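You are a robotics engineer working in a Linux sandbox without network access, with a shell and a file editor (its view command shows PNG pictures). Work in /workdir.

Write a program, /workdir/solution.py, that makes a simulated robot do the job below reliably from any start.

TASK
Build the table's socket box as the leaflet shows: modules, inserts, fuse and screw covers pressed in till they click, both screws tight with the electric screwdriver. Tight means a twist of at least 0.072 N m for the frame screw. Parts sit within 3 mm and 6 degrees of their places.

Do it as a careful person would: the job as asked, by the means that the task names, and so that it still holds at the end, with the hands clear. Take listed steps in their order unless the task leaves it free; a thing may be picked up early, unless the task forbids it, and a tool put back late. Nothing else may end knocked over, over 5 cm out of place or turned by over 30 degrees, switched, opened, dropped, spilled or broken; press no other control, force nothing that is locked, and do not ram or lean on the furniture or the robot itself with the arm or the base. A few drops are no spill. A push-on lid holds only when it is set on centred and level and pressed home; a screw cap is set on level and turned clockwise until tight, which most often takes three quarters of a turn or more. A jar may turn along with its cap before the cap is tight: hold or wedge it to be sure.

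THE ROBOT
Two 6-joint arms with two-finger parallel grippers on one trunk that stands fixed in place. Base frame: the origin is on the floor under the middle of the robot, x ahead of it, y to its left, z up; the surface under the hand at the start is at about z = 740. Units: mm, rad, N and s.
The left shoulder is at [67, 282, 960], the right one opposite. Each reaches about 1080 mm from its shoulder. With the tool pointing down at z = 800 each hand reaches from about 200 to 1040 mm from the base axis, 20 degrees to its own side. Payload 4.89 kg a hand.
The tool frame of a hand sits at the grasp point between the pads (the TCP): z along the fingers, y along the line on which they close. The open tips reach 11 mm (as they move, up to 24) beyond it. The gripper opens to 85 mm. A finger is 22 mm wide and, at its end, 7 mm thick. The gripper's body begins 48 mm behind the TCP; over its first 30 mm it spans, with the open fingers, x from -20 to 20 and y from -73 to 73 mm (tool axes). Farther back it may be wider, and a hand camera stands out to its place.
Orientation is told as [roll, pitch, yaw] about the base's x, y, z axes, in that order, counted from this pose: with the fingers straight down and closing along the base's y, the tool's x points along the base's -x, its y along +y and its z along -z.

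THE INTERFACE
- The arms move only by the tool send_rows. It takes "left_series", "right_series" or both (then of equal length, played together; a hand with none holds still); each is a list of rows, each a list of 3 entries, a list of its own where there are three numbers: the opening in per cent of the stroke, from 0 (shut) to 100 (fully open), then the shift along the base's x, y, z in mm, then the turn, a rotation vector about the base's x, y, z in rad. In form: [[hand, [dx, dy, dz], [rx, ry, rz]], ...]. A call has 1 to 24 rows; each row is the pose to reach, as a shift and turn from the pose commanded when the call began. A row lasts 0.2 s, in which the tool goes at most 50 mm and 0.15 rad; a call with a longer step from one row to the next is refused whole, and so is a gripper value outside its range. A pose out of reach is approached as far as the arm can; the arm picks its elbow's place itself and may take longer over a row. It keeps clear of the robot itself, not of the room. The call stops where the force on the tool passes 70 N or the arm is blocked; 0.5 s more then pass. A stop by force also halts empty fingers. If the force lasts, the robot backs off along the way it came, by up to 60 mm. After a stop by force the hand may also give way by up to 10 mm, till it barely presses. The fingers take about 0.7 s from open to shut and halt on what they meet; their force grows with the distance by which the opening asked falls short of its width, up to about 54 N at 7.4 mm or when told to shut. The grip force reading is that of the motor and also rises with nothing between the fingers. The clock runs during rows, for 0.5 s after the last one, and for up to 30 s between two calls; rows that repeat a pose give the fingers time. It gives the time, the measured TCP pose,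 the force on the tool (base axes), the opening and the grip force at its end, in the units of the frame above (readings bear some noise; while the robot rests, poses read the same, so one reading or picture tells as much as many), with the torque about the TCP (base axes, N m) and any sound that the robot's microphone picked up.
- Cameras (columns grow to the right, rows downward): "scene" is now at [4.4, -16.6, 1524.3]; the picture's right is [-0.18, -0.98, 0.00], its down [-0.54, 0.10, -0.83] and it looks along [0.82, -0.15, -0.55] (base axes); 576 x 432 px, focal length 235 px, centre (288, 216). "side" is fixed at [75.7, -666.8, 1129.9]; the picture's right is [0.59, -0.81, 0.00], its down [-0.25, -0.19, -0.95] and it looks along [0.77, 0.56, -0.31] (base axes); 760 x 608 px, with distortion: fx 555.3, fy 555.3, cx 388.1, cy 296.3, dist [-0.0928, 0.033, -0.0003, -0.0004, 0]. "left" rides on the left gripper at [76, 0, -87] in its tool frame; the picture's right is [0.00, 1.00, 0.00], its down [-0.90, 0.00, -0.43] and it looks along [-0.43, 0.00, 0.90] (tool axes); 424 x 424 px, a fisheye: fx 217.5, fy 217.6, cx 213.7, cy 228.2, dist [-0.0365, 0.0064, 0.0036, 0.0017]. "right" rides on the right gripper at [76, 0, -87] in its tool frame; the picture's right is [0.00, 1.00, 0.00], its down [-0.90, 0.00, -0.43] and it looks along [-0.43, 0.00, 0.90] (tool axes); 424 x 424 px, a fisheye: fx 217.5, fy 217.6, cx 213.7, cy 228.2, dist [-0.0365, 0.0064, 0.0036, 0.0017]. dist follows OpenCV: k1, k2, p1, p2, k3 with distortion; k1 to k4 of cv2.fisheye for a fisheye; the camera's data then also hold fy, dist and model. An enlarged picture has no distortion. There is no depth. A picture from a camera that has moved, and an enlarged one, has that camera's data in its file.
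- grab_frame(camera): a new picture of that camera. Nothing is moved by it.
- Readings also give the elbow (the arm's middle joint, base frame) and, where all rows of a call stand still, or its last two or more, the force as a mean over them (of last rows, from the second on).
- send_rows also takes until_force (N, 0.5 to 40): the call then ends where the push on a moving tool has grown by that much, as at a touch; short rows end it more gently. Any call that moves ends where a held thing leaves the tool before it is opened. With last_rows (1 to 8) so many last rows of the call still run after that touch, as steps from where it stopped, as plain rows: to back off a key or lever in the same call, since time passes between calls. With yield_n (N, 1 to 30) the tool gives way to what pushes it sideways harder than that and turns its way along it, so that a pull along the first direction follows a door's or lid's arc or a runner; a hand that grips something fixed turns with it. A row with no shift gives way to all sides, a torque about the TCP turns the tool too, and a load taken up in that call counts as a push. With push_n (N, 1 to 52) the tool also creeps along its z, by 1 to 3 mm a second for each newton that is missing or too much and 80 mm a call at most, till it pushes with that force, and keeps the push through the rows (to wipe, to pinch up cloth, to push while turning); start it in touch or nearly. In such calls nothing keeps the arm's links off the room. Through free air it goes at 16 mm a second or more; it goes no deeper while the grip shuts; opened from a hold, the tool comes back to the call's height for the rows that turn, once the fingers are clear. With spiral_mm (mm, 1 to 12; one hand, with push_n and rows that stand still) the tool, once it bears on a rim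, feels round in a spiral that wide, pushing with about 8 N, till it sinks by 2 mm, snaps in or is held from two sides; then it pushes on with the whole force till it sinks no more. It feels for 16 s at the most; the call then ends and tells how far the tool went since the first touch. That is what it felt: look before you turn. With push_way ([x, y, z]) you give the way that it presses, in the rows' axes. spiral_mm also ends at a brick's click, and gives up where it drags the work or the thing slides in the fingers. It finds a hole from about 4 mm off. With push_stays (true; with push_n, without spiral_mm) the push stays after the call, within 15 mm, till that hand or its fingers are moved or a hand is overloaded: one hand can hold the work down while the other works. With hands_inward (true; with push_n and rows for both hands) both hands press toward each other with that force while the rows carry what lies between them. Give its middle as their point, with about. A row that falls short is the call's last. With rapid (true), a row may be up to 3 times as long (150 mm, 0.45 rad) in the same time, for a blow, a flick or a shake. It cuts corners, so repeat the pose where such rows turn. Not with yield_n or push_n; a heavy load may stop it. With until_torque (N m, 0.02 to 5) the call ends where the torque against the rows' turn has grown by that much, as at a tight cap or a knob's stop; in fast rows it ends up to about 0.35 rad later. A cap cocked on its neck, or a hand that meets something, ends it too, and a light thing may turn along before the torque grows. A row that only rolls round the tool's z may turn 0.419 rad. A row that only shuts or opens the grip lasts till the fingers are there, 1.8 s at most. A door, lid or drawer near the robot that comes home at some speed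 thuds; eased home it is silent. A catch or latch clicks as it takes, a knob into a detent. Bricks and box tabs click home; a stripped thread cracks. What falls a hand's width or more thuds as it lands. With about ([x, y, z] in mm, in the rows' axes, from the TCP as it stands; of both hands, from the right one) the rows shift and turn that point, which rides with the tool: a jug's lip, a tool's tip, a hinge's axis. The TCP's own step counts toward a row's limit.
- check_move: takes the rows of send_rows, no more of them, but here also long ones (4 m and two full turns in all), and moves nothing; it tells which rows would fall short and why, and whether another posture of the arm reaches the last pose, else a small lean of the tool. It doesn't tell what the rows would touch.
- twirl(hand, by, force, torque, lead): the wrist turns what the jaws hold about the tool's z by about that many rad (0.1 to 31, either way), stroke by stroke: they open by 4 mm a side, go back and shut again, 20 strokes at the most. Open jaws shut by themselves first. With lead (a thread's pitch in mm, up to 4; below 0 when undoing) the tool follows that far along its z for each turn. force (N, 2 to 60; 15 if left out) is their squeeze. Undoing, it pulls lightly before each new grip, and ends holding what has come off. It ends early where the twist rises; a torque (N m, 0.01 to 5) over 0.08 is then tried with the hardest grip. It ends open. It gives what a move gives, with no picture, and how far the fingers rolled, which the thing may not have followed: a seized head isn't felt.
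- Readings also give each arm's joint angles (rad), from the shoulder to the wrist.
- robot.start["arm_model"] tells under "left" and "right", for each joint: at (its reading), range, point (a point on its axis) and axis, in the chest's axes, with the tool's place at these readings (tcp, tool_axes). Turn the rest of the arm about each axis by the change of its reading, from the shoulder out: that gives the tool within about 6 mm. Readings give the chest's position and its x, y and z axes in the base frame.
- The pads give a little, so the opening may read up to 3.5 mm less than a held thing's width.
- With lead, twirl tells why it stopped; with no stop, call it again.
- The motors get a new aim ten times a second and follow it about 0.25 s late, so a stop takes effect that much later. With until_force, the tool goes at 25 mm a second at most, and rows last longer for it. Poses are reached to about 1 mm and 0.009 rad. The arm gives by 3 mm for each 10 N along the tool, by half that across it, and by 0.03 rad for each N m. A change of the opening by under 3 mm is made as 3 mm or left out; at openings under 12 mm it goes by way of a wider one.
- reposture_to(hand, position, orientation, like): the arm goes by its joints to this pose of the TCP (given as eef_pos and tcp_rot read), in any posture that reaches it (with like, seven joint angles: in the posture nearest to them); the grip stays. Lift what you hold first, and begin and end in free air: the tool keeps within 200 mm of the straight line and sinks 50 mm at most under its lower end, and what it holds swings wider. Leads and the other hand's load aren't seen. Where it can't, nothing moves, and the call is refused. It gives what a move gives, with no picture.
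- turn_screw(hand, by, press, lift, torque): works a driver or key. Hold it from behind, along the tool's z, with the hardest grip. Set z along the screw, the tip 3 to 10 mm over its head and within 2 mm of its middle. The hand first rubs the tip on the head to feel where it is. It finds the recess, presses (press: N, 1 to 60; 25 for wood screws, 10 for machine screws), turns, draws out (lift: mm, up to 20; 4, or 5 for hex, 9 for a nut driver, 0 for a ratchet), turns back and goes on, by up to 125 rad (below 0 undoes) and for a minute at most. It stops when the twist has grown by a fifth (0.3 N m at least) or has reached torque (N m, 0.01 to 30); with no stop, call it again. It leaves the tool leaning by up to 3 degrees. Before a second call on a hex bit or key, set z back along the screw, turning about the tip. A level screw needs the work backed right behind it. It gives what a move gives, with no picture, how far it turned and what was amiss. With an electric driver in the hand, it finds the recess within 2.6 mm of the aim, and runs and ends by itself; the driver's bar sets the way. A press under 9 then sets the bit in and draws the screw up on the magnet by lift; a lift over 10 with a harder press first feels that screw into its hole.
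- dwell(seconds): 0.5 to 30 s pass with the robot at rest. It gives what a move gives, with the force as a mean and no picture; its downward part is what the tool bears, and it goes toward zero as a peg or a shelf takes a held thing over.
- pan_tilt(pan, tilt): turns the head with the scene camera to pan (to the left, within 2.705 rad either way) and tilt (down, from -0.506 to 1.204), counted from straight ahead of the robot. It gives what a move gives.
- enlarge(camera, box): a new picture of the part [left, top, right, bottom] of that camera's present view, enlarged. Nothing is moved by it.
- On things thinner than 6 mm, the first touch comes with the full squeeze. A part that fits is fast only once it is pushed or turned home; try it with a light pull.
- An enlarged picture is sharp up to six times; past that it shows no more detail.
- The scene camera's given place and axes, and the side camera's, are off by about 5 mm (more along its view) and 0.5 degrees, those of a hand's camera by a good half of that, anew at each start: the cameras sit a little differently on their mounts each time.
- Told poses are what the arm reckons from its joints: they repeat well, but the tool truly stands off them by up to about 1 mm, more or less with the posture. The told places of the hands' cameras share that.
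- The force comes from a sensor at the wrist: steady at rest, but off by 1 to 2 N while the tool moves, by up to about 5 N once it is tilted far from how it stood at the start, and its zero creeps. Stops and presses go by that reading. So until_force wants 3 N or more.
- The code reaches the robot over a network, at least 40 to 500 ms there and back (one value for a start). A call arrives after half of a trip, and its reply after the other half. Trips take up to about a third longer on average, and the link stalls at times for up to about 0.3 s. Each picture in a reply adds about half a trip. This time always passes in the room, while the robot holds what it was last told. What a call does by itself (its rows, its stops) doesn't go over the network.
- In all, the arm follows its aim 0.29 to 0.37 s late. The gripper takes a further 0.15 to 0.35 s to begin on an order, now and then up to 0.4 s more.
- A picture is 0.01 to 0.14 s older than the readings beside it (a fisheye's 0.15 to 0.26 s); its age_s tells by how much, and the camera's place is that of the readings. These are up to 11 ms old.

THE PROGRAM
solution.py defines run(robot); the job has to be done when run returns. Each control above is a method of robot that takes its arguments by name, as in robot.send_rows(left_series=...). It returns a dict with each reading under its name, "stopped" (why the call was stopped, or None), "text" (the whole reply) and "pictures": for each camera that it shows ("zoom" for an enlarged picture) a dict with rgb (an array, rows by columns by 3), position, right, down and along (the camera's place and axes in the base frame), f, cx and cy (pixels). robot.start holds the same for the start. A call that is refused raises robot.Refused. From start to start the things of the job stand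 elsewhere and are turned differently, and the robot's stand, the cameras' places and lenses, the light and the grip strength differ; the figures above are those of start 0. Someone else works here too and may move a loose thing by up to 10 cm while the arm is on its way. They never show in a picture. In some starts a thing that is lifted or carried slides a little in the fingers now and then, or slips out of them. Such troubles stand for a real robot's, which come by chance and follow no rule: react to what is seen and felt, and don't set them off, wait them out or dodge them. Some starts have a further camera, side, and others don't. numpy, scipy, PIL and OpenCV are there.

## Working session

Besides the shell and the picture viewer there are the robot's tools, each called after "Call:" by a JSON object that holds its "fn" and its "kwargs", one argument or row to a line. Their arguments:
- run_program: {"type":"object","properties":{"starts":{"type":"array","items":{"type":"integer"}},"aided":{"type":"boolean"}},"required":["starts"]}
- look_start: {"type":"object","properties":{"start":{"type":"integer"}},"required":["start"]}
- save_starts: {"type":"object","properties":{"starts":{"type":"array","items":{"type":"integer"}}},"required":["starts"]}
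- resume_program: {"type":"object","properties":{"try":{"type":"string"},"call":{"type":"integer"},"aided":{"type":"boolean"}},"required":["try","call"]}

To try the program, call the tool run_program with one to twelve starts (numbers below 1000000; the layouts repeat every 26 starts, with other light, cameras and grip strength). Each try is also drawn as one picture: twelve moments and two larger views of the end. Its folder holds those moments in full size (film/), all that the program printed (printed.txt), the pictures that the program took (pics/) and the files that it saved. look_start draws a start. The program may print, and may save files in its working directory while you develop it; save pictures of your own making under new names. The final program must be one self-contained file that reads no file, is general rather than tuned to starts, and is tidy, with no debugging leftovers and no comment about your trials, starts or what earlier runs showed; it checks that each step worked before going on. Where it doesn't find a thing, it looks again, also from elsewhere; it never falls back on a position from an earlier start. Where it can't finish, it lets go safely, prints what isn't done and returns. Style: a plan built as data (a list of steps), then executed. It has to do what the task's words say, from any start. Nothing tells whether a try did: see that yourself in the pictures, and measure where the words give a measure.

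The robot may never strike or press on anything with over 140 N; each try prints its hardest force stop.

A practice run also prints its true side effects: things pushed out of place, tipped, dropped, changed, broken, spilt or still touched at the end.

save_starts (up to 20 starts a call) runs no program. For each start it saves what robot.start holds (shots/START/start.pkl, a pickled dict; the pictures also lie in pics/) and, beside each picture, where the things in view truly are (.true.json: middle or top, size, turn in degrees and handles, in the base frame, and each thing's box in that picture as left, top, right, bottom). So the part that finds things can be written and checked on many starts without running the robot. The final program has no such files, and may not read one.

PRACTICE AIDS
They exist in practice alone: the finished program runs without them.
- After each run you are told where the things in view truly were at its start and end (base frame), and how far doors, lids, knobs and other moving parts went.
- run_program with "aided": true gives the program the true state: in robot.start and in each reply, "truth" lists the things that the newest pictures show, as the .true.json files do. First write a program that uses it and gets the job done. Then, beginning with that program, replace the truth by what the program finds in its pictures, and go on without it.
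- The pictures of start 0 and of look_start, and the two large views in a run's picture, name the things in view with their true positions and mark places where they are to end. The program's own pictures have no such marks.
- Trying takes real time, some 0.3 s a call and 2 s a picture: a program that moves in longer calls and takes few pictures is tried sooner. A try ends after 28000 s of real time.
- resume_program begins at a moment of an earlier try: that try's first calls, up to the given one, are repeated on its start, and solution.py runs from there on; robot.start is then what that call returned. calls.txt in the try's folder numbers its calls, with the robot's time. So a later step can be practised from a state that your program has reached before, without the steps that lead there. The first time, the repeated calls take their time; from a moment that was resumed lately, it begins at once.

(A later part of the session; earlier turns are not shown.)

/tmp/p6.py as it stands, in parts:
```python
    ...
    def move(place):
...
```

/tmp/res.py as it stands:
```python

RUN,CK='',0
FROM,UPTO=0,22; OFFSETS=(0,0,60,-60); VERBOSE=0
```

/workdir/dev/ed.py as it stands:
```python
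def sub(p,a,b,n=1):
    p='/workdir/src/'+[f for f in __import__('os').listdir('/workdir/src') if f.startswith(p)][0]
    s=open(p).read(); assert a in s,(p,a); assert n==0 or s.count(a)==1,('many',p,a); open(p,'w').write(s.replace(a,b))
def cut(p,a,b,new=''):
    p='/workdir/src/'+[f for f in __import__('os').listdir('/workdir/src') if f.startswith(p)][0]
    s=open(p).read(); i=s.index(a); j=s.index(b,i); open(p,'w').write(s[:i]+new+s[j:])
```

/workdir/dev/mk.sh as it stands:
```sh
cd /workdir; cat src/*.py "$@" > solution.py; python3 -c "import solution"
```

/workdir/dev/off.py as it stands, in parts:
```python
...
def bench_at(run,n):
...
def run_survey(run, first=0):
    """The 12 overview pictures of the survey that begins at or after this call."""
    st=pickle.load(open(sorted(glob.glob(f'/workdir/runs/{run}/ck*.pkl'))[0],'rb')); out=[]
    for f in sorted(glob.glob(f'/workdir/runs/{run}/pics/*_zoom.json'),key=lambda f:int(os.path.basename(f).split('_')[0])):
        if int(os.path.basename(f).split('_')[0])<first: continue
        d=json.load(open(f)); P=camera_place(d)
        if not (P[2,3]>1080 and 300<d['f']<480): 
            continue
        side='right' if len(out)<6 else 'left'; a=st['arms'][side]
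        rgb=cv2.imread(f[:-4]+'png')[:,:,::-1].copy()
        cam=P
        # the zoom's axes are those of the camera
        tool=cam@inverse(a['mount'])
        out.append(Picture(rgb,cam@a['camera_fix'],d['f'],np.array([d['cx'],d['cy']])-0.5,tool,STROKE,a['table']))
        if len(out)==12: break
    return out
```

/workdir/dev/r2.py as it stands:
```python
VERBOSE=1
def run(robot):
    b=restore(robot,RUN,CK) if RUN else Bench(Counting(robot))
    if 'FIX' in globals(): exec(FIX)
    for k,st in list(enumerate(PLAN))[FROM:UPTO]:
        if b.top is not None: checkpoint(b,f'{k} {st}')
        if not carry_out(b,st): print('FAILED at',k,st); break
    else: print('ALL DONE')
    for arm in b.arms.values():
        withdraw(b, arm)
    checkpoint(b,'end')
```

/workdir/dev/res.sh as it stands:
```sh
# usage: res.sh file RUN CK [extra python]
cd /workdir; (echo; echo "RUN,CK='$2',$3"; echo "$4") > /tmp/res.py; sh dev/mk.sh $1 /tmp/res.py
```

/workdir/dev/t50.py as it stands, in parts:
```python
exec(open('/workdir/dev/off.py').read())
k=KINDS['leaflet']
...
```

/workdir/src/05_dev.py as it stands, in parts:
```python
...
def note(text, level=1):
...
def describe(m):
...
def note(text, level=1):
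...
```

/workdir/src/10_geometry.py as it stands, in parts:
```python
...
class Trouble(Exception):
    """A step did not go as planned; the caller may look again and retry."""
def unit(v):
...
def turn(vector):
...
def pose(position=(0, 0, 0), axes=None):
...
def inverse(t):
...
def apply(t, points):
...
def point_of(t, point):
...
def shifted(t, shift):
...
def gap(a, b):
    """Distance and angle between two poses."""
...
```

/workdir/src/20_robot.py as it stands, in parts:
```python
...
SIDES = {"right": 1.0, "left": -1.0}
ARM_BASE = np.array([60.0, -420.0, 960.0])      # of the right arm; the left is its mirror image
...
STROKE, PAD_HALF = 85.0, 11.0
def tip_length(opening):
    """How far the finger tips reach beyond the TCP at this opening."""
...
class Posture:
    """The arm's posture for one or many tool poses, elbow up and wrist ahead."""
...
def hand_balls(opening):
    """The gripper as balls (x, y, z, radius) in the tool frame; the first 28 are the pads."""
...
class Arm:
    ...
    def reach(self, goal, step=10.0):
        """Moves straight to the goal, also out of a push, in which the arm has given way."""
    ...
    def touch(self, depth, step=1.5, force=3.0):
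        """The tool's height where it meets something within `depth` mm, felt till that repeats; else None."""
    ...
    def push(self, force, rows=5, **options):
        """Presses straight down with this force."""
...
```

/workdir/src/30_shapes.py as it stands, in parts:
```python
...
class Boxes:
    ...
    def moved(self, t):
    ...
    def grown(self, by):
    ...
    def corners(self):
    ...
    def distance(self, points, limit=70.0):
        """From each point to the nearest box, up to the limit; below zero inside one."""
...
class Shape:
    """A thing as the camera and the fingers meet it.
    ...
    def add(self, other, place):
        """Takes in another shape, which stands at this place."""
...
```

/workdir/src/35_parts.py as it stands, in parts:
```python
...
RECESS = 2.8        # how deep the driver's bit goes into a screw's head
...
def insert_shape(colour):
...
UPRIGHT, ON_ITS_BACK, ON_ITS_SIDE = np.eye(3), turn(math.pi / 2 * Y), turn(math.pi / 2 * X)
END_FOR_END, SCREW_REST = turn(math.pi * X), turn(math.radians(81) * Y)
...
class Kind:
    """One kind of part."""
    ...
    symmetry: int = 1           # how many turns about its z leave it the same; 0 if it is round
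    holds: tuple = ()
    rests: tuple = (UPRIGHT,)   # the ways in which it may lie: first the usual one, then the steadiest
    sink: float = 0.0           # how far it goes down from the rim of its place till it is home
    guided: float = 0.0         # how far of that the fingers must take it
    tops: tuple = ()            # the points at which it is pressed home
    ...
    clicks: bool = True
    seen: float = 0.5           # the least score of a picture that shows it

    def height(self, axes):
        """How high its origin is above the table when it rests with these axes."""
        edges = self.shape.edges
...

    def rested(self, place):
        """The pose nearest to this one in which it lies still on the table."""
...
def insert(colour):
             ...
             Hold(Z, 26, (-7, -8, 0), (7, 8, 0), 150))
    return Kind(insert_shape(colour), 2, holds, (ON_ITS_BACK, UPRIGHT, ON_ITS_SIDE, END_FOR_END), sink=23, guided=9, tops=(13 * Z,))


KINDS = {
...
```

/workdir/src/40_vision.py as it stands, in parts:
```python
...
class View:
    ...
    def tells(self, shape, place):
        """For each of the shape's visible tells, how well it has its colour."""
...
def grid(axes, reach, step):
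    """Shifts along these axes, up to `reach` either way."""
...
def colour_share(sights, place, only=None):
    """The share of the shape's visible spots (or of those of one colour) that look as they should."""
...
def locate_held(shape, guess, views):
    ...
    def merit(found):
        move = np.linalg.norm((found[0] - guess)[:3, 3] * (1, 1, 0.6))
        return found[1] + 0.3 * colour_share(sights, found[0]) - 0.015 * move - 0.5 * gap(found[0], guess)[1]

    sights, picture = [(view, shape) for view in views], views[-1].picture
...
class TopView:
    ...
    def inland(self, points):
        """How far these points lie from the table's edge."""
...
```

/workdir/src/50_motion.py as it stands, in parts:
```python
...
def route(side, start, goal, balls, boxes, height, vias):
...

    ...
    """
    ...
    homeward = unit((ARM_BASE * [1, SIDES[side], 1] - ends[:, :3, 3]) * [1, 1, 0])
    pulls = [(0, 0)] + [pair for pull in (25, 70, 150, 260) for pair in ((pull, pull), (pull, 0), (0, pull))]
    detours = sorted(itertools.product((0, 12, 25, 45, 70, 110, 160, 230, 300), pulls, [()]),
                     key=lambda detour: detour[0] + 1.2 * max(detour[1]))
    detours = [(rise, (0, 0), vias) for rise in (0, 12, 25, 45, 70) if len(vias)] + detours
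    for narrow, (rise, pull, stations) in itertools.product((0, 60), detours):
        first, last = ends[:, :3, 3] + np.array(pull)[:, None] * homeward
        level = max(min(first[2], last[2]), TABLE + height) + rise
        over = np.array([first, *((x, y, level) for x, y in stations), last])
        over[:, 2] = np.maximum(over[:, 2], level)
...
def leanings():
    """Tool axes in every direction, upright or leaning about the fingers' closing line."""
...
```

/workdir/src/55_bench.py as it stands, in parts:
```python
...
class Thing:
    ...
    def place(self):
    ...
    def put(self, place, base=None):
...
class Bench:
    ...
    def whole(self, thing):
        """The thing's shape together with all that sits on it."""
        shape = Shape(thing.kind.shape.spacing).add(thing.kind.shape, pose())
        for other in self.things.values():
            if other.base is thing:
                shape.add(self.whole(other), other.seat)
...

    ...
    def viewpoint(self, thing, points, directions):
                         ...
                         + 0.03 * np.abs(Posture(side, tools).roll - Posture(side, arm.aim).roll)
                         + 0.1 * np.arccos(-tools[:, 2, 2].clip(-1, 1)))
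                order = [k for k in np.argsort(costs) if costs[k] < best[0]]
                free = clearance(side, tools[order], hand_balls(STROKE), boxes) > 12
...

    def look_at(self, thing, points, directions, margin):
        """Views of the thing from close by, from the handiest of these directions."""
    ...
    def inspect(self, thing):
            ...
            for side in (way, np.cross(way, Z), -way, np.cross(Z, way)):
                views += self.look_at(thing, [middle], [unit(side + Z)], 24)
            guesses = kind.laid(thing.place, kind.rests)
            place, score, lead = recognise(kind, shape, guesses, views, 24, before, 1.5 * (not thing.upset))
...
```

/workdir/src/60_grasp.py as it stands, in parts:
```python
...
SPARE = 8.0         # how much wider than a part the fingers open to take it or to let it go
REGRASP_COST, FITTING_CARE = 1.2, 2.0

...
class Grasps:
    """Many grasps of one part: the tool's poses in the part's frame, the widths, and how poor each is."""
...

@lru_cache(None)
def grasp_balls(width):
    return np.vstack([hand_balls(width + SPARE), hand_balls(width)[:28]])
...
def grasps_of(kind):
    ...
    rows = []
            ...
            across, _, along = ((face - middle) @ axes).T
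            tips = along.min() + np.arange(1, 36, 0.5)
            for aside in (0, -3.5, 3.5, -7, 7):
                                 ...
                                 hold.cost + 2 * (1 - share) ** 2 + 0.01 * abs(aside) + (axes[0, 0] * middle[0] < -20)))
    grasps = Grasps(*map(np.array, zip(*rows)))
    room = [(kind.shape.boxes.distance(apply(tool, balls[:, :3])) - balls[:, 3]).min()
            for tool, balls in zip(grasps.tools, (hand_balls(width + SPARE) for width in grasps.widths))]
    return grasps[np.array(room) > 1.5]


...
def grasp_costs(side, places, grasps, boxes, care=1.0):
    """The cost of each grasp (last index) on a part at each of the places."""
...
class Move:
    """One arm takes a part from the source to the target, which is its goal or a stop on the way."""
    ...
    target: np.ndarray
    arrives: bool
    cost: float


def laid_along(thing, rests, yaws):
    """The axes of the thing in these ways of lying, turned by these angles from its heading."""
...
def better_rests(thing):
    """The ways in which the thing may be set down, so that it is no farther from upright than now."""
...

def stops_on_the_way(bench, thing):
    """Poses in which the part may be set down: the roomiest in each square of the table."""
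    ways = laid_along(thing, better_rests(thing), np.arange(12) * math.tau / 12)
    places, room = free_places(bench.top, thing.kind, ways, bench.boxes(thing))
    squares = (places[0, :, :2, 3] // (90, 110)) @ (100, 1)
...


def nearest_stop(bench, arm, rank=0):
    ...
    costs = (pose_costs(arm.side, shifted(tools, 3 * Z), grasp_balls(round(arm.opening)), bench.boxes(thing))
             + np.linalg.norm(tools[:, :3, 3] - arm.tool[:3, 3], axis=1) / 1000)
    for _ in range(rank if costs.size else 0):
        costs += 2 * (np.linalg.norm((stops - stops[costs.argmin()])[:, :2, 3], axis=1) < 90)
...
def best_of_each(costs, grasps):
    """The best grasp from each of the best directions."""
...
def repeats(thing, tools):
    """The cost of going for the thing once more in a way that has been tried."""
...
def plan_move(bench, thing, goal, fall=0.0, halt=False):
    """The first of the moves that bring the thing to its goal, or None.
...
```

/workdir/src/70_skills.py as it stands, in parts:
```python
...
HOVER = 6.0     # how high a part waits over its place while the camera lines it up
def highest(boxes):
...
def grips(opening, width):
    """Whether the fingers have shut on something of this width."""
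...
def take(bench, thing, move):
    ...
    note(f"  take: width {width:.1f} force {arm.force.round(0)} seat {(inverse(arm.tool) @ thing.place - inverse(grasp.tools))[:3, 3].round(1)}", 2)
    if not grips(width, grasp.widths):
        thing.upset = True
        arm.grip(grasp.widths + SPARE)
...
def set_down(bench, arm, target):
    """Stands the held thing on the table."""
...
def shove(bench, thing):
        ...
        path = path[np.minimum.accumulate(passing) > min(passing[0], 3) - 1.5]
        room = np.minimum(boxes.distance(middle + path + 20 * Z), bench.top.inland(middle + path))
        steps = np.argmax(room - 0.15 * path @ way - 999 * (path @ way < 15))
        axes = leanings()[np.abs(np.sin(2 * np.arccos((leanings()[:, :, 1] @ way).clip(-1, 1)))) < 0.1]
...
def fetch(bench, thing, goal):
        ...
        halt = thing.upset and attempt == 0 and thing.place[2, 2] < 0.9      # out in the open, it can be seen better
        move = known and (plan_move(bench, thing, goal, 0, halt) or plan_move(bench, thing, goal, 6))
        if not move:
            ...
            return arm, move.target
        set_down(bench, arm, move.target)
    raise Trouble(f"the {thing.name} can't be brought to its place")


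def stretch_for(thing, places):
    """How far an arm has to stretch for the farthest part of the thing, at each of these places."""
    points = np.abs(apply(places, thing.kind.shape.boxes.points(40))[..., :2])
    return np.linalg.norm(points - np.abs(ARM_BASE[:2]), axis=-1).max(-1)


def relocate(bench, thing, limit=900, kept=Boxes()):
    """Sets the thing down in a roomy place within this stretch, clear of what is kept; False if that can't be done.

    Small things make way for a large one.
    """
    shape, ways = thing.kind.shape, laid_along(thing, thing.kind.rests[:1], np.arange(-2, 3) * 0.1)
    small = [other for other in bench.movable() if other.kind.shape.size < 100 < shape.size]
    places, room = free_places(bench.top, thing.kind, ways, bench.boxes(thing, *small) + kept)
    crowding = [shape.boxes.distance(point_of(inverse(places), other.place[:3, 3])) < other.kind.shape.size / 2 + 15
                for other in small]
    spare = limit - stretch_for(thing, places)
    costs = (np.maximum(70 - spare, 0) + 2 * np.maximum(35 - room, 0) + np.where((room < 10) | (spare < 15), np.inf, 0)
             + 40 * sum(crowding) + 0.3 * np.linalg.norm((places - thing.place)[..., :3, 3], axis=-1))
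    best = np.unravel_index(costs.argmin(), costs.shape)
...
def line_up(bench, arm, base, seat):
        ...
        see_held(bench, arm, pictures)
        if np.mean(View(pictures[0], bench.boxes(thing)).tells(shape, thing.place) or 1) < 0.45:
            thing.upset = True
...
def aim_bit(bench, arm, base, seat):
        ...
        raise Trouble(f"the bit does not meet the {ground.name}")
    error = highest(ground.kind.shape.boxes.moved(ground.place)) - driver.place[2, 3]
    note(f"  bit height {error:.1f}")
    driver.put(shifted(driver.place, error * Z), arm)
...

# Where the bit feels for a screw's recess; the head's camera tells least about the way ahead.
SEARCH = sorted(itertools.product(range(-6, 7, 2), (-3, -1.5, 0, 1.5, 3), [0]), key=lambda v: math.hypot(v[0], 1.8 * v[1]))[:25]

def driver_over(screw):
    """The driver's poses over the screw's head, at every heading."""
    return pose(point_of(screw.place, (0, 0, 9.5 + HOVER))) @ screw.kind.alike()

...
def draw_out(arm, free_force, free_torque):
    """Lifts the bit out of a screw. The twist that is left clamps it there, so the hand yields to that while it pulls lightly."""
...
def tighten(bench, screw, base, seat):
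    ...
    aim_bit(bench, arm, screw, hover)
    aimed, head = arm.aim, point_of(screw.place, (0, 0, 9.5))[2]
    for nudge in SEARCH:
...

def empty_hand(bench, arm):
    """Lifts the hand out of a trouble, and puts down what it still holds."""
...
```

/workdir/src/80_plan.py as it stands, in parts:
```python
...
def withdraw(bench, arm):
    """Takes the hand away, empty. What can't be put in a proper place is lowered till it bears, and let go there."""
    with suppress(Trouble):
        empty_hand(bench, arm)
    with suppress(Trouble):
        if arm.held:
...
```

```bash
cd /workdir; cp -r src /tmp/src_before_AE; grep -n "RECESS\b.*=\|^BIT\|^CATCH\|RECESS =" src/*.py | head; cat > /tmp/e.py <<'EOF'
exec(open('/workdir/dev/ed.py').read())
# A
sub('55', '''        shape = Shape(thing.kind.shape.spacing).add(thing.kind.shape, pose())
''', '''        shape = Shape(thing.kind.shape.spacing).add(thing.kind.shape, pose())
        shape.tells = thing.kind.shape.tells
''')
sub('40', '''        move = np.linalg.norm((found[0] - guess)[:3, 3] * (1, 1, 0.6))
        return found[1] + 0.3 * colour_share(sights, found[0]) - 0.015 * move - 0.5 * gap(found[0], guess)[1]
''', '''        place, support = found
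        return (support + 0.6 * colour_share(sights, place) + 0.25 * np.mean(views[-1].tells(shape, place) or 0.7)
                - 0.035 * np.linalg.norm((place - guess)[:3, 3] * (1, 1, 0.6)) - 0.5 * gap(place, guess)[1])
''')
sub('35', '''    seen: float = 0.5           # the least score of a picture that shows it
''', '''    seen: float = 0.5           # the least score of a picture that shows it
    told: float = 0.45          # the least match of its tells when it is the right way round
''')
sub('35', '''    return Kind(insert_shape(colour), 2, holds, (ON_ITS_BACK, UPRIGHT, ON_ITS_SIDE, END_FOR_END), sink=23, guided=9, tops=(13 * Z,))
''', '''    return Kind(insert_shape(colour), 2, holds, (ON_ITS_BACK, UPRIGHT, ON_ITS_SIDE, END_FOR_END),
                sink=23, guided=9, tops=(13 * Z,), told=0.12)
''')
sub('70', 'or 1) < 0.45:', 'or 1) < thing.kind.told:')
# B
sub('70', '''    error = highest(ground.kind.shape.boxes.moved(ground.place)) - driver.place[2, 3]
''', '''    error = highest(ground.kind.shape.boxes) - (inverse(ground.place) @ driver.place)[2, 3]
''')
cut('70', "# Where the bit feels for a screw's recess", "def driver_over")
cut('70', "    aimed, head = arm.aim, point_of(screw.place", "def empty_hand", '''    spots = grid([X, Y], 10, 0.5)       # where the recess may be; the head's camera tells least about the way ahead
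    odds = prior = np.exp(-((spots / (4, 2.5, 1)) ** 2).sum(1) / 2) + 0.005
    for _ in range(14):
        nudge = max(spots, key=lambda spot: odds @ (np.linalg.norm(spots - spot, axis=1) < 2.05))
        over = shifted(screw.place @ hover, nudge)
        arm.reach(over @ inverse(driver.seat))
        arm.heard, free = "", (arm.force, arm.torque)
        arm.touch(HOVER + 13, 0.8)
        offset = driver.place[:3, 3] - point_of(screw.place, SCREW_TOP * Z)
        away, depth = np.linalg.norm((spots - offset)[:, :2], axis=1), -offset[2]
        for _ in range(5 if 1 < depth < 7.3 else 0):
            arm.push(12, rows=8)
            if "click" in arm.heard:
                break
        height = driver.place[2, 3] - point_of(base.place @ seat, (SCREW_TOP - RECESS) * Z)[2]
        note(f"  tighten nudge {nudge[:2]} at {offset[:2].round(1)} depth {depth:.1f} height {height:.1f} {arm.heard} {arm.force}")
        odds = odds * np.where(away > 4.3 if depth > 3.5 else (away > 1.8) & (away < 6), 1, 0.04)
        if depth < -1.2:        # the driver has slid down between the fingers
            driver.put(shifted(driver.place, depth * Z), arm)
            odds = prior
        draw_out(arm, *free)
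        arm.reach(over @ inverse(driver.seat))
        if "click" in arm.heard and abs(height) < 2.5:
            screw.seat = shifted(screw.seat, (seat - screw.seat)[2, 3] * Z)
            return
    raise Trouble(f"the {screw.name} does not tighten")


''')
sub('70', "pose(point_of(screw.place, (0, 0, 9.5 + HOVER)))", "pose(point_of(screw.place, (SCREW_TOP + HOVER) * Z))")
# C
cut('50', "    pulls = [(0, 0)] +", "        level = max(", '''    pulls = [(0, 0)] + [pair for pull in (25, 70, 150, 260) for pair in ((pull, pull), (pull, 0), (0, pull))]
    detours = [(rise, (0, 0), 0, vias) for rise in (0, 12, 25, 45, 70) if len(vias)]
    for veer in (0, 0.8, -0.8, 1.6, -1.6):
        detours += sorted(itertools.product((0, 12, 25, 45, 70, 110, 160, 230, 300), pulls[veer != 0:], [veer], [()]),
                          key=lambda detour: detour[0] + 1.2 * max(detour[1]))
    for narrow, (rise, pull, veer, stations) in itertools.product((0, 60), detours):
        first, last = ends[:, :3, 3] + np.array(pull)[:, None] * homeward @ turn(veer * Z)
''')
sub('55', '''                         + 0.1 * np.arccos(-tools[:, 2, 2].clip(-1, 1)))
''', '''                         + 0.1 * np.arccos(-tools[:, 2, 2].clip(-1, 1)) + 0.3 * ~Posture(side, shifted(tools, 50 * Z)).ok)
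''')
sub('55', '''                views += self.look_at(thing, [middle], [unit(side + Z)], 24)
''', '''                with suppress(Trouble):
                    views += self.look_at(thing, [middle], [unit(side + Z)], 24)
''')
# D
sub('60', "np.arange(1, 36, 0.5)", "np.arange(3, 36, 0.5)")
# E
sub('60', '''    grasps = Grasps(*map(np.array, zip(*rows)))
    room = [(kind.shape.boxes.distance(apply(tool, balls[:, :3])) - balls[:, 3]).min()
            for tool, balls in zip(grasps.tools, (hand_balls(width + SPARE) for width in grasps.widths))]
    return grasps[np.array(room) > 1.5]
''', '''    return clear_of(kind.shape, rows)


def pinches_of(thing):
    """Rough grasps of a part as it lies: from any side, the fingers shut on whatever sticks out at its middle."""
    shape, rows = thing.kind.shape, []
    for axes in thing.place[:3, :3].T @ leanings():
        across = (shape.boxes.corners() - shape.middle) @ axes[:, 1]
        width, middle = min(2 * math.ceil(np.ptp(across) / 2), STROKE - SPARE), (across.min() + across.max()) / 2
        rows += [(pose(shape.middle + axes @ (aside, middle, depth - tip_length(width)), axes), width,
                  0.02 * width + 0.05 * abs(aside) + 1.5 / depth) for aside in (0, -4, 4, -8, 8) for depth in (2, 5, 9)]
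    return clear_of(shape, rows)
''')
sub('60', '''@lru_cache(None)
def grasps_of(kind):''', '''def clear_of(shape, rows):
    """Those grasps, each a row of tool pose, width and cost, in which the open hand stays clear of the shape."""
    grasps = Grasps(*map(np.array, zip(*rows)))
    room = [(shape.boxes.distance(apply(tool, balls[:, :3])) - balls[:, 3]).min()
            for tool, balls in zip(grasps.tools, (hand_balls(width + SPARE) for width in grasps.widths))]
    return grasps[np.array(room) > 1.5]


@lru_cache(None)
def grasps_of(kind):''')
sub('60', '''    arrives: bool
    cost: float
''', '''    arrives: bool
    cost: float
    rough: bool = False     # whether the part may turn in the fingers as they shut
''')
sub('60', '''def stops_on_the_way(bench, thing):
    """Poses in which the part may be set down: the roomiest in each square of the table."""
    ways = laid_along(thing, better_rests(thing), np.arange(12) * math.tau / 12)
''', '''def stretch_for(thing, places):
    """How far an arm has to stretch for the farthest part of the thing, at each of these places."""
    points = np.abs(apply(places, thing.kind.shape.boxes.points(40))[..., :2])
    return np.linalg.norm(points - np.abs(ARM_BASE[:2]), axis=-1).max(-1, initial=0)


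def remoteness(thing, places):
    """The cost of leaving the thing at each of these places: the farther out, the fewer grasps get at it."""
    return np.maximum(stretch_for(thing, places) - 850, 0) / 60


def stops_on_the_way(bench, thing, *other_rests):
    """Poses in which the part may be set down: the roomiest in each square of the table."""
    ways = laid_along(thing, [*better_rests(thing), *other_rests], np.arange(12) * math.tau / 12)
''')
sub('60', '''             + np.linalg.norm(tools[:, :3, 3] - arm.tool[:3, 3], axis=1) / 1000)
''', '''             + np.linalg.norm(tools[:, :3, 3] - arm.tool[:3, 3], axis=1) / 1000 + remoteness(thing, stops))
''')
s=open('/workdir/src/60_grasp.py').read()
open('/workdir/src/60_grasp.py','w').write(s+'''

def plan_tow(bench, thing):
    """A move that takes a small thing out into the open in a rough pinch, or None."""
    if thing.kind.shape.size > 100 or thing.base:
        return None
    pinches, boxes, moves = pinches_of(thing), bench.boxes(thing), []
    stops = shifted(stops_on_the_way(bench, thing, thing.place[:3, :3]), FALL * Z)
    leaving = (remoteness(thing, stops) + 2 - boxes.distance(stops[:, :3, 3]) / 35 - 0.4 * stops[:, 2, :3] @ thing.kind.rests[0][2]
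               + np.linalg.norm(stops[:, :3, 3] - thing.place[:3, 3], axis=1) / 1000)
    for side in SIDES:
        taking = grasp_costs(side, thing.place, pinches, boxes) + pinches.costs + repeats(thing, thing.place @ pinches.tools)
        few = best_of_each(taking, pinches)
        costs = taking[few] + grasp_costs(side, stops, pinches[few], boxes.grown(5)) + leaving[:, None]
        if np.isfinite(costs.min(initial=np.inf)):
            stop, k = np.unravel_index(costs.argmin(), costs.shape)
            moves.append(Move(side, pinches[few[k]], thing.place, stops[stop], False, costs.min(), rough=True))
    return min(moves, key=lambda move: move.cost, default=None)
''')
sub('60', '''REGRASP_COST, FITTING_CARE''', '''FALL = 6.0          # how high over the table a part may be let go, where the fingers can't bring it lower
REGRASP_COST, FITTING_CARE''')
cut('70', "def stretch_for", "def relocate")
sub('70', "plan_move(bench, thing, goal, 6))", "plan_move(bench, thing, goal, FALL) or plan_tow(bench, thing))")
sub('70', '''        set_down(bench, arm, move.target)
    raise''', '''        set_down(bench, arm, move.target)
        thing.upset |= move.rough
    raise''')
sub('70', "    if not grips(width, grasp.widths):\n", "    if not (grips(width, grasp.widths) or move.rough and width > 2):\n")
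sub('70', '''        room = np.minimum(boxes.distance(middle + path + 20 * Z), bench.top.inland(middle + path))
''', '''        room = (np.minimum(boxes.distance(middle + path + 20 * Z), bench.top.inland(middle + path))
                - 20 * remoteness(thing, shifted(thing.place, path)))
''')
sub('70', '''    costs = (np.maximum(70 - spare, 0) + 2 * np.maximum(35 - room, 0) + np.where((room < 10) | (spare < 15), np.inf, 0)
''', '''    unfit = (room < 10) | (spare < 15) | (thing.name == "housing") & (np.abs(places[..., 1, 3]) > 150)    # both arms work on it
    costs = (np.maximum(70 - spare, 0) + 2 * np.maximum(35 - room, 0) + np.where(unfit, np.inf, 0)
''')
EOF
python3 /tmp/e.py; grep -n "9\.5" src/*.py; sed -n 1,22p src/35_parts.py
```

```text
src/35_parts.py:10:RECESS = 2.8        # how deep the driver's bit goes into a screw's head
src/35_parts.py:11:CATCH = 3.55        # a loose insert stands higher than this over its own pocket, and lower over another
src/35_parts.py:168:BIT = 112.5      # how far the tip of the driver's bit lies under its body
src/35_parts.py:65:    shape = module_shape("white").mark(circle(19.5), 22, "white", hole=True)
src/35_parts.py:68:        shape.solid((19.5, -22.5, -6.5), (22.5, 22.5, 22), turn(angle * Z))
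src/35_parts.py:69:        shape.solid((19.5, -8, 6.5), (23.5, 8, 22), turn((angle + math.pi / 4) * Z))
src/35_parts.py:70:        shape.tell(9.5 * heading(angle) + 6.5 * Z, Z, "white" if angle % math.pi else "hole")
src/35_parts.py:71:    for x, y in circle(19.5)[1::3]:
src/35_parts.py:123:    profile = [(0, -10), (1.6, -10), (2.4, -9), (2.4, 5.8), (4.5, 5.8), (4.5, 8.5), (3.5, 9.5), (0, 9.5)]


# ----------------------------------------------------------------------------
# The parts. Each stands in its own frame as it does in the finished box:
# x to the right as seen from the FRONT label, z up, the origin in its middle
# ----------------------------------------------------------------------------

BAYS = 49.0 * (np.arange(6) - 2.5)
SCREW_X, POCKET_X, FUSE_X, SLOT_X = 155.0, 10.5, 11.0, 173.5
RECESS = 2.8        # how deep the driver's bit goes into a screw's head
CATCH = 3.55        # a loose insert stands higher than this over its own pocket, and lower over another
DECALS = {"blue": (3.7, 4.4), "yellow": (3.7, 4.4), "purple": (2.2, 3.0), "green": (2.7, 2.7)}     # a point on each outline
LEFT_INSERTS = {"grey carrier": "blue insert", "beige carrier": "purple insert"}


def housing_shape():
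    end = np.array([(179, -28), (179, -10.5), (173.5, -10.5), (173.5, -15.5), (164.5, -15.5),
                    (164.5, 15.5), (173.5, 15.5), (173.5, 10.5), (179, 10.5), (179, 28)])
    outline = np.vstack([end, -end])
    shape = Shape(2.0).solid((-179, -28, -20), (179, 28, -12))
    for a, b, normal in shape.sides(outline, 20):
        shape.edge(a, b, Z, normal, inset=0.3)
```

```bash
cd /workdir; python3 - <<'EOF'
exec(open('/workdir/dev/ed.py').read())
sub('35', "RECESS = 2.8        # how deep the driver's bit goes into a screw's head\n", "SCREW_TOP = 9.5     # how high the top of a screw's head is over its middle\nRECESS = 2.8        # how deep the driver's bit goes into that\n")
EOF
for r in 22 24 18 14 17; do echo == $r; grep -n '^ck' runs/052_start$r/trace.txt | cut -d: -f2 | awk '{printf "%s:%s ", $2,$3}'; echo; done
cat > /tmp/t.py <<'EOF'
exec(open('/workdir/dev/off.py').read())
import time
for run,ck,name in (('052_start22',None,'fuse'),('052_start24',None,'grommet')):
    cks=sorted(int(f.split('ck')[-1][:-4]) for f in glob.glob(f'/workdir/runs/{run}/ck*.pkl'))
    for ck in cks[-2:]:
        b=bench_at(run,ck); l=b['leaflet']; l.put(l.kind.rested(l.place))
        t=b[name]
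        if t.seat is None: print('lost'); continue
        t0=time.time(); m=plan_tow(b,t); print(run,ck,t.place[:3,3].round(), m and describe(m), round(time.time()-t0,1))
EOF
python3 /tmp/t.py
```

```text
== 22
34:1 84:2 112:3 139:4 165:5 192:6 216:7 310:8 420:9 626:10 654:11 684:12 723:13 755:14 795:15 834:16 919:17 1006:end 
== 24
34:1 82:2 229:end 
== 18
34:1 60:2 86:3 112:4 138:5 165:6 192:7 266:8 412:9 576:10 600:11 650:12 675:13 702:14 747:15 860:16 1353:17 1380:18 1399:19 1410:20 1442:21 1478:end 
== 14
34:1 60:2 89:3 119:4 148:5 175:6 200:7 425:8 577:9 623:10 652:11 711:12 736:13 795:14 863:15 899:16 1078:17 1739:18 1761:19 1773:20 1806:21 1842:end 
== 17
34:1 63:2 107:3 134:4 160:5 187:6 212:7 305:8 494:9 523:10 548:11 652:12 678:13 708:14 752:15 840:16 912:17 1204:18 1228:19 1245:20 1275:21 1310:end 
052_start22 919 [888. 439. 784.] None 0.0
052_start22 1006 [890. 439. 784.] None 0.0
052_start24 82 [942. -47. 753.] l w18 30>30 c1.1 via [ 734. -152.] z1 1.4
052_start24 229 [1047. -100.  753.] r w32 -45>-45 c3.3 via [ 734. -152.] z1 0.7
```

```bash
cd /workdir; sh dev/res.sh dev/r2.py 052_start24 229 "FROM,UPTO=2,3; OFFSETS=(0,0,60,-60); VERBOSE=1; FIX=\"l=b['leaflet']; l.put(l.kind.rested(l.place))\""
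```

```text
(no output)
```

Call:
{"fn": "resume_program", "kwargs": {
  "try": "runs/052_start24",
  "call": 229,
  "aided": true
}}

```text
start 24: the program ran to its end; ended at 682 s after 66 calls; force stops 0; side effects: none; picture: runs/053_start24/film.png
truly, at the start (base frame, mm): socket box housing middle [826.0, 80.0, 760.0], turned -88.0 degrees; power inlet middle [836.0, -399.0, 753.0], turned -37.0 degrees; cable grommet middle [944.0, -47.0, 753.0], turned -149.0 degrees; trim frame middle [721.0, 146.0, 745.0], turned -81.0 degrees; switch module middle [908.0, 436.0, 763.0], turned 11.0 degrees; mains module middle [696.0, 431.0, 762.0], turned 8.0 degrees; mains module middle [928.0, 162.0, 762.0], turned 57.0 degrees; charger module middle [797.0, 445.0, 762.0], turned -110.0 degrees; grey jack carrier middle [909.0, 304.0, 762.0], turned -92.0 degrees; beige jack carrier middle [944.0, 369.0, 762.0], turned 176.0 degrees; blue network insert middle [724.0, -392.0, 747.0], turned 82.0 degrees; yellow network insert middle [912.0, -283.0, 747.0], turned 12.0 degrees; purple video insert middle [640.0, -114.0, 747.0], turned -165.0 degrees; green audio insert middle [707.0, -232.0, 747.0], turned -34.0 degrees; fuse carrier middle [742.0, -71.0, 746.0], turned -51.0 degrees; frame screw middle [643.0, -35.0, 743.0], turned -128.0 degrees
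truly, at the end (base frame, mm): socket box housing middle [826.0, 80.0, 760.0], turned -88.0 degrees; power inlet middle [820.0, 253.0, 767.0], turned 93.0 degrees; cable grommet middle [832.0, -93.0, 767.0], turned -88.0 degrees; trim frame middle [721.0, 146.0, 745.0], turned -81.0 degrees; switch module middle [908.0, 436.0, 763.0], turned 11.0 degrees; mains module middle [696.0, 431.0, 762.0], turned 8.0 degrees; mains module middle [928.0, 162.0, 762.0], turned 57.0 degrees; charger module middle [797.0, 445.0, 762.0], turned -110.0 degrees; grey jack carrier middle [909.0, 304.0, 762.0], turned -92.0 degrees; beige jack carrier middle [944.0, 369.0, 762.0], turned 176.0 degrees; blue network insert middle [724.0, -392.0, 747.0], turned 82.0 degrees; yellow network insert middle [912.0, -283.0, 747.0], turned 12.0 degrees; purple video insert middle [640.0, -114.0, 747.0], turned -165.0 degrees; green audio insert middle [707.0, -232.0, 747.0], turned -34.0 degrees; fuse carrier middle [742.0, -71.0, 746.0], turned -51.0 degrees; frame screw middle [643.0, -35.0, 743.0], turned -128.0 degrees
grommet: r w32 -45>-45 c3.3 via [ 734. -152.] z1
  #4 round grommet 0.93 lead 6.3 [ 0.9 -0.  -1.2] true-est [-0.   0.1  1.2] tilt 0/0
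grommet: r w17 0>0 c0.2
  in: touched True sunk 1.2 of 14.5 force [-0. -1. -1.] 
  push 0: sunk 16.0 moved [  0.2   0.1 -14.8]  
  press right lean 0: first -0.2, at 20 N -0.3 [-6. -2. 20.] 
ALL DONE
```

```bash
cd /workdir; sh dev/res.sh dev/r2.py 052_start22 420 "FROM,UPTO=9,10; OFFSETS=(0,0,60,-60); VERBOSE=1; FIX=\"l=b['leaflet']; l.put(l.kind.rested(l.place))\""
```

```text
(no output)
```

Call:
{"fn": "resume_program", "kwargs": {
  "try": "runs/052_start22",
  "call": 420,
  "aided": true
}}

```text
start 22: the program ran to its end; ended at 1073 s after 69 calls; force stops 0; side effects: none; picture: runs/054_start22/film.png
truly, at the start (base frame, mm): socket box housing middle [880.0, 50.0, 760.0], turned -90.0 degrees; power inlet middle [965.0, -113.0, 753.0], turned 168.0 degrees; cable grommet middle [696.0, 9.0, 753.0], turned -170.0 degrees; trim frame middle [764.0, 17.0, 745.0], turned 90.0 degrees; switch module middle [917.0, 472.0, 763.0], turned 134.0 degrees; mains module middle [769.0, 294.0, 762.0], turned -157.0 degrees; mains module middle [955.0, 237.0, 762.0], turned 134.0 degrees; charger module middle [707.0, 379.0, 762.0], turned -134.0 degrees; grey jack carrier middle [768.0, 457.0, 762.0], turned 123.0 degrees; beige jack carrier middle [1081.0, 414.0, 762.0], turned 15.0 degrees; blue network insert middle [903.0, -427.0, 747.0], turned 180.0 degrees; yellow network insert middle [728.0, -225.0, 747.0], turned -97.0 degrees; purple video insert middle [903.0, -370.0, 747.0], turned -165.0 degrees; green audio insert middle [1000.0, -344.0, 747.0], turned 51.0 degrees; fuse carrier middle [945.0, -34.0, 746.0], turned 94.0 degrees; frame screw middle [765.0, -291.0, 743.0], turned -157.0 degrees
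truly, at the end (base frame, mm): socket box housing middle [880.0, 50.0, 760.0], turned -90.0 degrees; power inlet middle [880.0, 224.0, 767.0], turned 90.0 degrees; cable grommet middle [880.0, -123.0, 767.0], turned -90.0 degrees; trim frame middle [764.0, 17.0, 745.0], turned 90.0 degrees; switch module middle [880.0, 172.0, 771.0], turned -90.0 degrees; mains module middle [880.0, 123.0, 770.0], turned 90.0 degrees; mains module middle [880.0, 74.0, 770.0], turned 90.0 degrees; charger module middle [880.0, 25.0, 770.0], turned -90.0 degrees; grey jack carrier middle [880.0, -24.0, 771.0], turned -90.0 degrees; beige jack carrier middle [880.0, -72.0, 770.0], turned -90.0 degrees; blue network insert middle [750.0, 344.0, 753.0], turned -176.0 degrees; yellow network insert middle [728.0, -225.0, 747.0], turned -97.0 degrees; purple video insert middle [815.0, 344.0, 753.0], turned -177.0 degrees; green audio insert middle [1000.0, -344.0, 747.0], turned 51.0 degrees; fuse carrier middle [880.0, 161.0, 784.0], turned -87.0 degrees; frame screw middle [765.0, -291.0, 743.0], turned -157.0 degrees
fuse: r w28 -15>-15 c1.9 via [ 862. -376.] z0
  #3 round fuse 0.86 lead 5.0 [-0.4  2.  -0.9] true-est [-0.1 -0.2  0.9] tilt 90/90
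fuse: r w12 -30>60 c2.8
  in: touched True sunk 2.2 of 9.9 force [ 2. -4. -0.] 
  push 0: sunk 8.7 moved [ 1.   0.7 -6.6]  
  press left lean 0: first 13.2, at 20 N 0.0 [-2.  1. 11.] heard: snap
ALL DONE
```

```bash
cd /workdir; sh dev/res.sh dev/r2.py 052_start14 1078 "FROM,UPTO=17,20; OFFSETS=(0,0,60,-60); VERBOSE=1; FIX=\"l=b['leaflet']; l.put(l.kind.rested(l.place))\""
```

```text
(no output)
```

Call:
{"fn": "resume_program", "kwargs": {
  "try": "runs/052_start14",
  "call": 1078,
  "aided": true
}}

```text
start 14: the program ran to its end; ended at 2269 s after 75 calls; force stops 0; side effects: none; picture: runs/055_start14/film.png
truly, at the start (base frame, mm): socket box housing middle [815.0, -22.0, 760.0], turned 91.0 degrees; power inlet middle [648.0, -281.0, 753.0], turned -176.0 degrees; cable grommet middle [643.0, -394.0, 753.0], turned 153.0 degrees; trim frame middle [731.0, -16.0, 745.0], turned -89.0 degrees; switch module middle [939.0, 121.0, 763.0], turned 86.0 degrees; mains module middle [782.0, 239.0, 762.0], turned 102.0 degrees; mains module middle [878.0, 367.0, 762.0], turned 45.0 degrees; charger module middle [712.0, 442.0, 762.0], turned -115.0 degrees; grey jack carrier middle [853.0, 267.0, 762.0], turned 21.0 degrees; beige jack carrier middle [765.0, 366.0, 762.0], turned -110.0 degrees; blue network insert middle [901.0, -424.0, 747.0], turned 54.0 degrees; yellow network insert middle [879.0, 52.0, 747.0], turned -144.0 degrees; purple video insert middle [948.0, -77.0, 747.0], turned -130.0 degrees; green audio insert middle [880.0, -102.0, 747.0], turned -132.0 degrees; fuse carrier middle [651.0, -158.0, 746.0], turned 29.0 degrees; frame screw middle [642.0, -117.0, 743.0], turned -145.0 degrees
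truly, at the end (base frame, mm): socket box housing middle [815.0, -22.0, 760.0], turned 91.0 degrees; power inlet middle [820.0, -195.0, 767.0], turned -88.0 degrees; cable grommet middle [811.0, 151.0, 767.0], turned 91.0 degrees; trim frame middle [815.0, -21.0, 785.0], turned -88.0 degrees; switch module middle [818.0, -145.0, 771.0], turned 91.0 degrees; mains module middle [817.0, -96.0, 770.0], turned -89.0 degrees; mains module middle [816.0, -47.0, 770.0], turned -88.0 degrees; charger module middle [815.0, 2.0, 770.0], turned 91.0 degrees; grey jack carrier middle [813.0, 51.0, 770.0], turned 91.0 degrees; beige jack carrier middle [812.0, 100.0, 770.0], turned 91.0 degrees; blue network insert middle [814.0, 41.0, 782.0], turned -89.0 degrees; yellow network insert middle [813.0, 62.0, 782.0], turned 91.0 degrees; purple video insert middle [813.0, 90.0, 782.0], turned -89.0 degrees; green audio insert middle [812.0, 111.0, 782.0], turned 91.0 degrees; fuse carrier middle [818.0, -134.0, 784.0], turned 152.0 degrees; frame screw middle [819.0, -177.0, 785.0], turned 28.0 degrees
driver: r w42 30>30 c0.9
  bit height 0.4
  #2 head driver 0.76 [4.2 1.3 0. ] [ 10.  -2. -15.]
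  tighten nudge [0. 0.] at [2.6 0.1] depth 8.2 height -1.2  [ 1.6  1.7 -3.6]
  tighten nudge [-3.5  0. ] at [-5.1  0.4] depth 2.1 height 0.0 heard: click [-0.1  0.5  8.5]
  bit height 1.5
  #4 head driver 0.78 [-2.1 -2.5 -0. ] [2. 1. 4.]
  tighten nudge [0. 0.] at [1.8 1.3] depth 7.7 height -0.7  [ 2.1  1.7 -3.1]
  tighten nudge [-4.  -0.5] at [-5.2 -2.1] depth 1.8 height 0.1 heard: click [ 0.1 -0.6  8.7]
  bit height -1.0
  #6 head driver 0.62 [ 0.9 -0.7  0. ] [-4.  1. 19.]
  in: touched True sunk 0.5 of 67.3 force [ 2.  2. -3.] 
  push 1: sunk 0.6 moved [-0.3  0.2 -0.1]  
  push 1: sunk 64.4 moved [ -1.    0.8 -63.7]  it sank and bears again, or i 
ALL DONE
```

```bash
cd /workdir; sh dev/res.sh dev/r2.py 052_start17 912 "FROM,UPTO=17,20; OFFSETS=(0,0,60,-60); VERBOSE=1; FIX=\"l=b['leaflet']; l.put(l.kind.rested(l.place))\""
```

```text
(no output)
```

Call:
{"fn": "resume_program", "kwargs": {
  "try": "runs/052_start17",
  "call": 912,
  "aided": true
}}

```text
start 17: the program ran to its end; ended at 2241 s after 86 calls; force stops 0; side effects: none; picture: runs/056_start17/film.png
truly, at the start (base frame, mm): socket box housing middle [830.0, 100.0, 760.0], turned -90.0 degrees; power inlet middle [697.0, -154.0, 753.0], turned -53.0 degrees; cable grommet middle [970.0, 19.0, 753.0], turned 56.0 degrees; trim frame middle [712.0, 193.0, 745.0], turned -104.0 degrees; switch module middle [787.0, 443.0, 763.0], turned 17.0 degrees; mains module middle [949.0, 516.0, 762.0], turned -19.0 degrees; mains module middle [678.0, 517.0, 762.0], turned -98.0 degrees; charger module middle [963.0, 143.0, 762.0], turned -160.0 degrees; grey jack carrier middle [917.0, 367.0, 762.0], turned -40.0 degrees; beige jack carrier middle [939.0, 282.0,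 762.0], turned -114.0 degrees; blue network insert middle [757.0, -318.0, 747.0], turned 149.0 degrees; yellow network insert middle [969.0, -296.0, 747.0], turned 165.0 degrees; purple video insert middle [716.0, -56.0, 747.0], turned -87.0 degrees; green audio insert middle [724.0, -270.0, 747.0], turned 54.0 degrees; fuse carrier middle [632.0, -259.0, 746.0], turned 81.0 degrees; frame screw middle [998.0, 58.0, 743.0], turned -46.0 degrees
truly, at the end (base frame, mm): socket box housing middle [828.0, 100.0, 760.0], turned -90.0 degrees; power inlet middle [827.0, 274.0, 767.0], turned 90.0 degrees; cable grommet middle [830.0, -74.0, 767.0], turned -90.0 degrees; trim frame middle [829.0, 99.0, 785.0], turned 90.0 degrees; switch module middle [828.0, 222.0, 771.0], turned -90.0 degrees; mains module middle [828.0, 173.0, 770.0], turned -90.0 degrees; mains module middle [828.0, 124.0, 770.0], turned 90.0 degrees; charger module middle [829.0, 75.0, 770.0], turned -90.0 degrees; grey jack carrier middle [829.0, 26.0, 770.0], turned -90.0 degrees; beige jack carrier middle [829.0, -23.0, 770.0], turned -90.0 degrees; blue network insert middle [829.0, 37.0, 782.0], turned -88.0 degrees; yellow network insert middle [829.0, 16.0, 782.0], turned -89.0 degrees; purple video insert middle [829.0, -12.0, 782.0], turned -89.0 degrees; green audio insert middle [829.0, -33.0, 782.0], turned -89.0 degrees; fuse carrier middle [828.0, 211.0, 785.0], turned -149.0 degrees; frame screw middle [829.0, -55.0, 785.0], turned 72.0 degrees
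driver: r w42 -45>-45 c4.4
  bit height 0.2
  #2 head driver 0.76 [-0.2 -1.1  0. ] [ 6. -1. 10.]
  tighten nudge [0. 0.] at [-1.2 -0.2] depth -4.4 height 11.4  [-4.9  1.  -1.7]
  tighten nudge [0. 0.] at [2.5 0.3] depth 7.7 height -0.7  [-3.1  1.5 -2.2]
  tighten nudge [-3.5  0. ] at [-5.5 -1.2] depth 1.8 height 0.3 heard: click [-5.5  0.7  8.4]
  bit height -0.3
  #4 head driver 0.72 [-0.9  2.2  0. ] [13.  4.  2.]
  tighten nudge [0. 0.] at [-0.8 -0.3] depth 0.0 height 7.0  [-3.9  1.4 -2.1]
  tighten nudge [2.5 0. ] at [4.1 0.2] depth 8.0 height -1.0  [-2.2  0.5 -2.3]
  tighten nudge [-4.  0.] at [-3.6 -0.6] depth 1.9 height -0.4 heard: click [-2.2 -1.2  8.8]
  bit height 0.3
  #6 head driver 0.60 [-1.  -0.5  0. ] [10. -2. -2.]
  in: touched True sunk 0.4 of 67.3 force [-6.  1. -1.] 
  push 1: sunk 0.4 moved [-0.2  0.   0. ]  
  push 1: sunk 64.5 moved [ -0.7   0.2 -64. ]  it sank and bears again, or i 
ALL DONE
```

```bash
cd /workdir; sh dev/res.sh dev/r2.py 052_start18 860 "FROM,UPTO=16,17; OFFSETS=(0,0,60,-60); VERBOSE=1; FIX=\"l=b['leaflet']; l.put(l.kind.rested(l.place))\""
```

```text
(no output)
```

Call:
{"fn": "resume_program", "kwargs": {
  "try": "runs/052_start18",
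  "call": 860,
  "aided": true
}}

```text
start 18: the program ran to its end; ended at 2049 s after 211 calls; force stops 0; side effects: none; picture: runs/057_start18/film.png
truly, at the start (base frame, mm): socket box housing middle [831.0, 27.0, 760.0], turned -89.0 degrees; power inlet middle [900.0, -47.0, 753.0], turned 119.0 degrees; cable grommet middle [758.0, -413.0, 753.0], turned 166.0 degrees; trim frame middle [730.0, 41.0, 745.0], turned -93.0 degrees; switch module middle [825.0, 383.0, 763.0], turned 78.0 degrees; mains module middle [802.0, 293.0, 762.0], turned -61.0 degrees; mains module middle [689.0, 515.0, 762.0], turned 45.0 degrees; charger module middle [955.0, 123.0, 762.0], turned -166.0 degrees; grey jack carrier middle [666.0, 347.0, 762.0], turned -21.0 degrees; beige jack carrier middle [1002.0, 507.0, 762.0], turned 160.0 degrees; blue network insert middle [711.0, -301.0, 747.0], turned -34.0 degrees; yellow network insert middle [815.0, -427.0, 747.0], turned 174.0 degrees; purple video insert middle [742.0, -182.0, 747.0], turned -107.0 degrees; green audio insert middle [645.0, -246.0, 747.0], turned -39.0 degrees; fuse carrier middle [880.0, -307.0, 746.0], turned -120.0 degrees; screw cover middle [706.0, -254.0, 745.0], turned -10.0 degrees
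truly, at the end (base frame, mm): socket box housing middle [733.0, 24.0, 760.0], turned -102.0 degrees; power inlet middle [769.0, 194.0, 767.0], turned 77.0 degrees; cable grommet middle [697.0, -146.0, 767.0], turned -102.0 degrees; trim frame middle [733.0, 24.0, 785.0], turned -102.0 degrees; switch module middle [758.0, 144.0, 771.0], turned -102.0 degrees; mains module middle [738.0, 48.0, 770.0], turned -102.0 degrees; mains module middle [748.0, 96.0, 770.0], turned -102.0 degrees; charger module middle [728.0, 0.0, 770.0], turned 78.0 degrees; grey jack carrier middle [717.0, -48.0, 770.0], turned -102.0 degrees; beige jack carrier middle [707.0, -96.0, 770.0], turned -102.0 degrees; blue network insert middle [720.0, -38.0, 782.0], turned -102.0 degrees; yellow network insert middle [715.0, -58.0, 782.0], turned -104.0 degrees; purple video insert middle [710.0, -86.0, 782.0], turned -103.0 degrees; green audio insert middle [705.0, -106.0, 782.0], turned -103.0 degrees; fuse carrier middle [756.0, 133.0, 784.0], turned 75.0 degrees; screw cover middle [706.0, -254.0, 745.0], turned -10.0 degrees
  #1 round screw 2 0.62 lead 3.1 [ 0.6  1.2 -1. ] 
screw 2: l w20 15>15 c1.8 via [734.   8.] z0
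put in the screw 2: the left arm did not get through (stopped in row 6 (left hand): the held thing left the tool; the commanded pose is now the measured one)
found screw 2 0.84 [872.  77. 744.]
  #7 round screw 2 0.63 lead 3.7 [ 0.2 -1.3 -0.9] 
relocate housing 900 > 814 at [734.  24.] cost 29 []
housing: l w56 0>0 c0.1
  #15 round screw 2 0.58 lead 3.0 [-0.2  0.1 -0.9] 
screw 2: l w9 -21>60 c1.7
  in: touched False sunk -1.3 of -0.7 force [ 1. -0.  1.] 
  push 0: sunk -0.1 moved [ 0.   0.3 -1.4]  
  push 1: sunk -0.0 moved [ 0.  -0.1  0. ]  
  push 2: sunk -0.2 moved [-1.9  0.3  0.2] it sank and bears again, or is 
put in the screw 2: the screw 2 does not go in
  #24 round screw 2 0.54 lead 2.7 [ 1.1 -0.3 -0.9] 
screw 2: r w9 51>-30 c2.1
  in: touched False sunk 6.1 of 5.3 force [1. 0. 1.] 
ALL DONE
```

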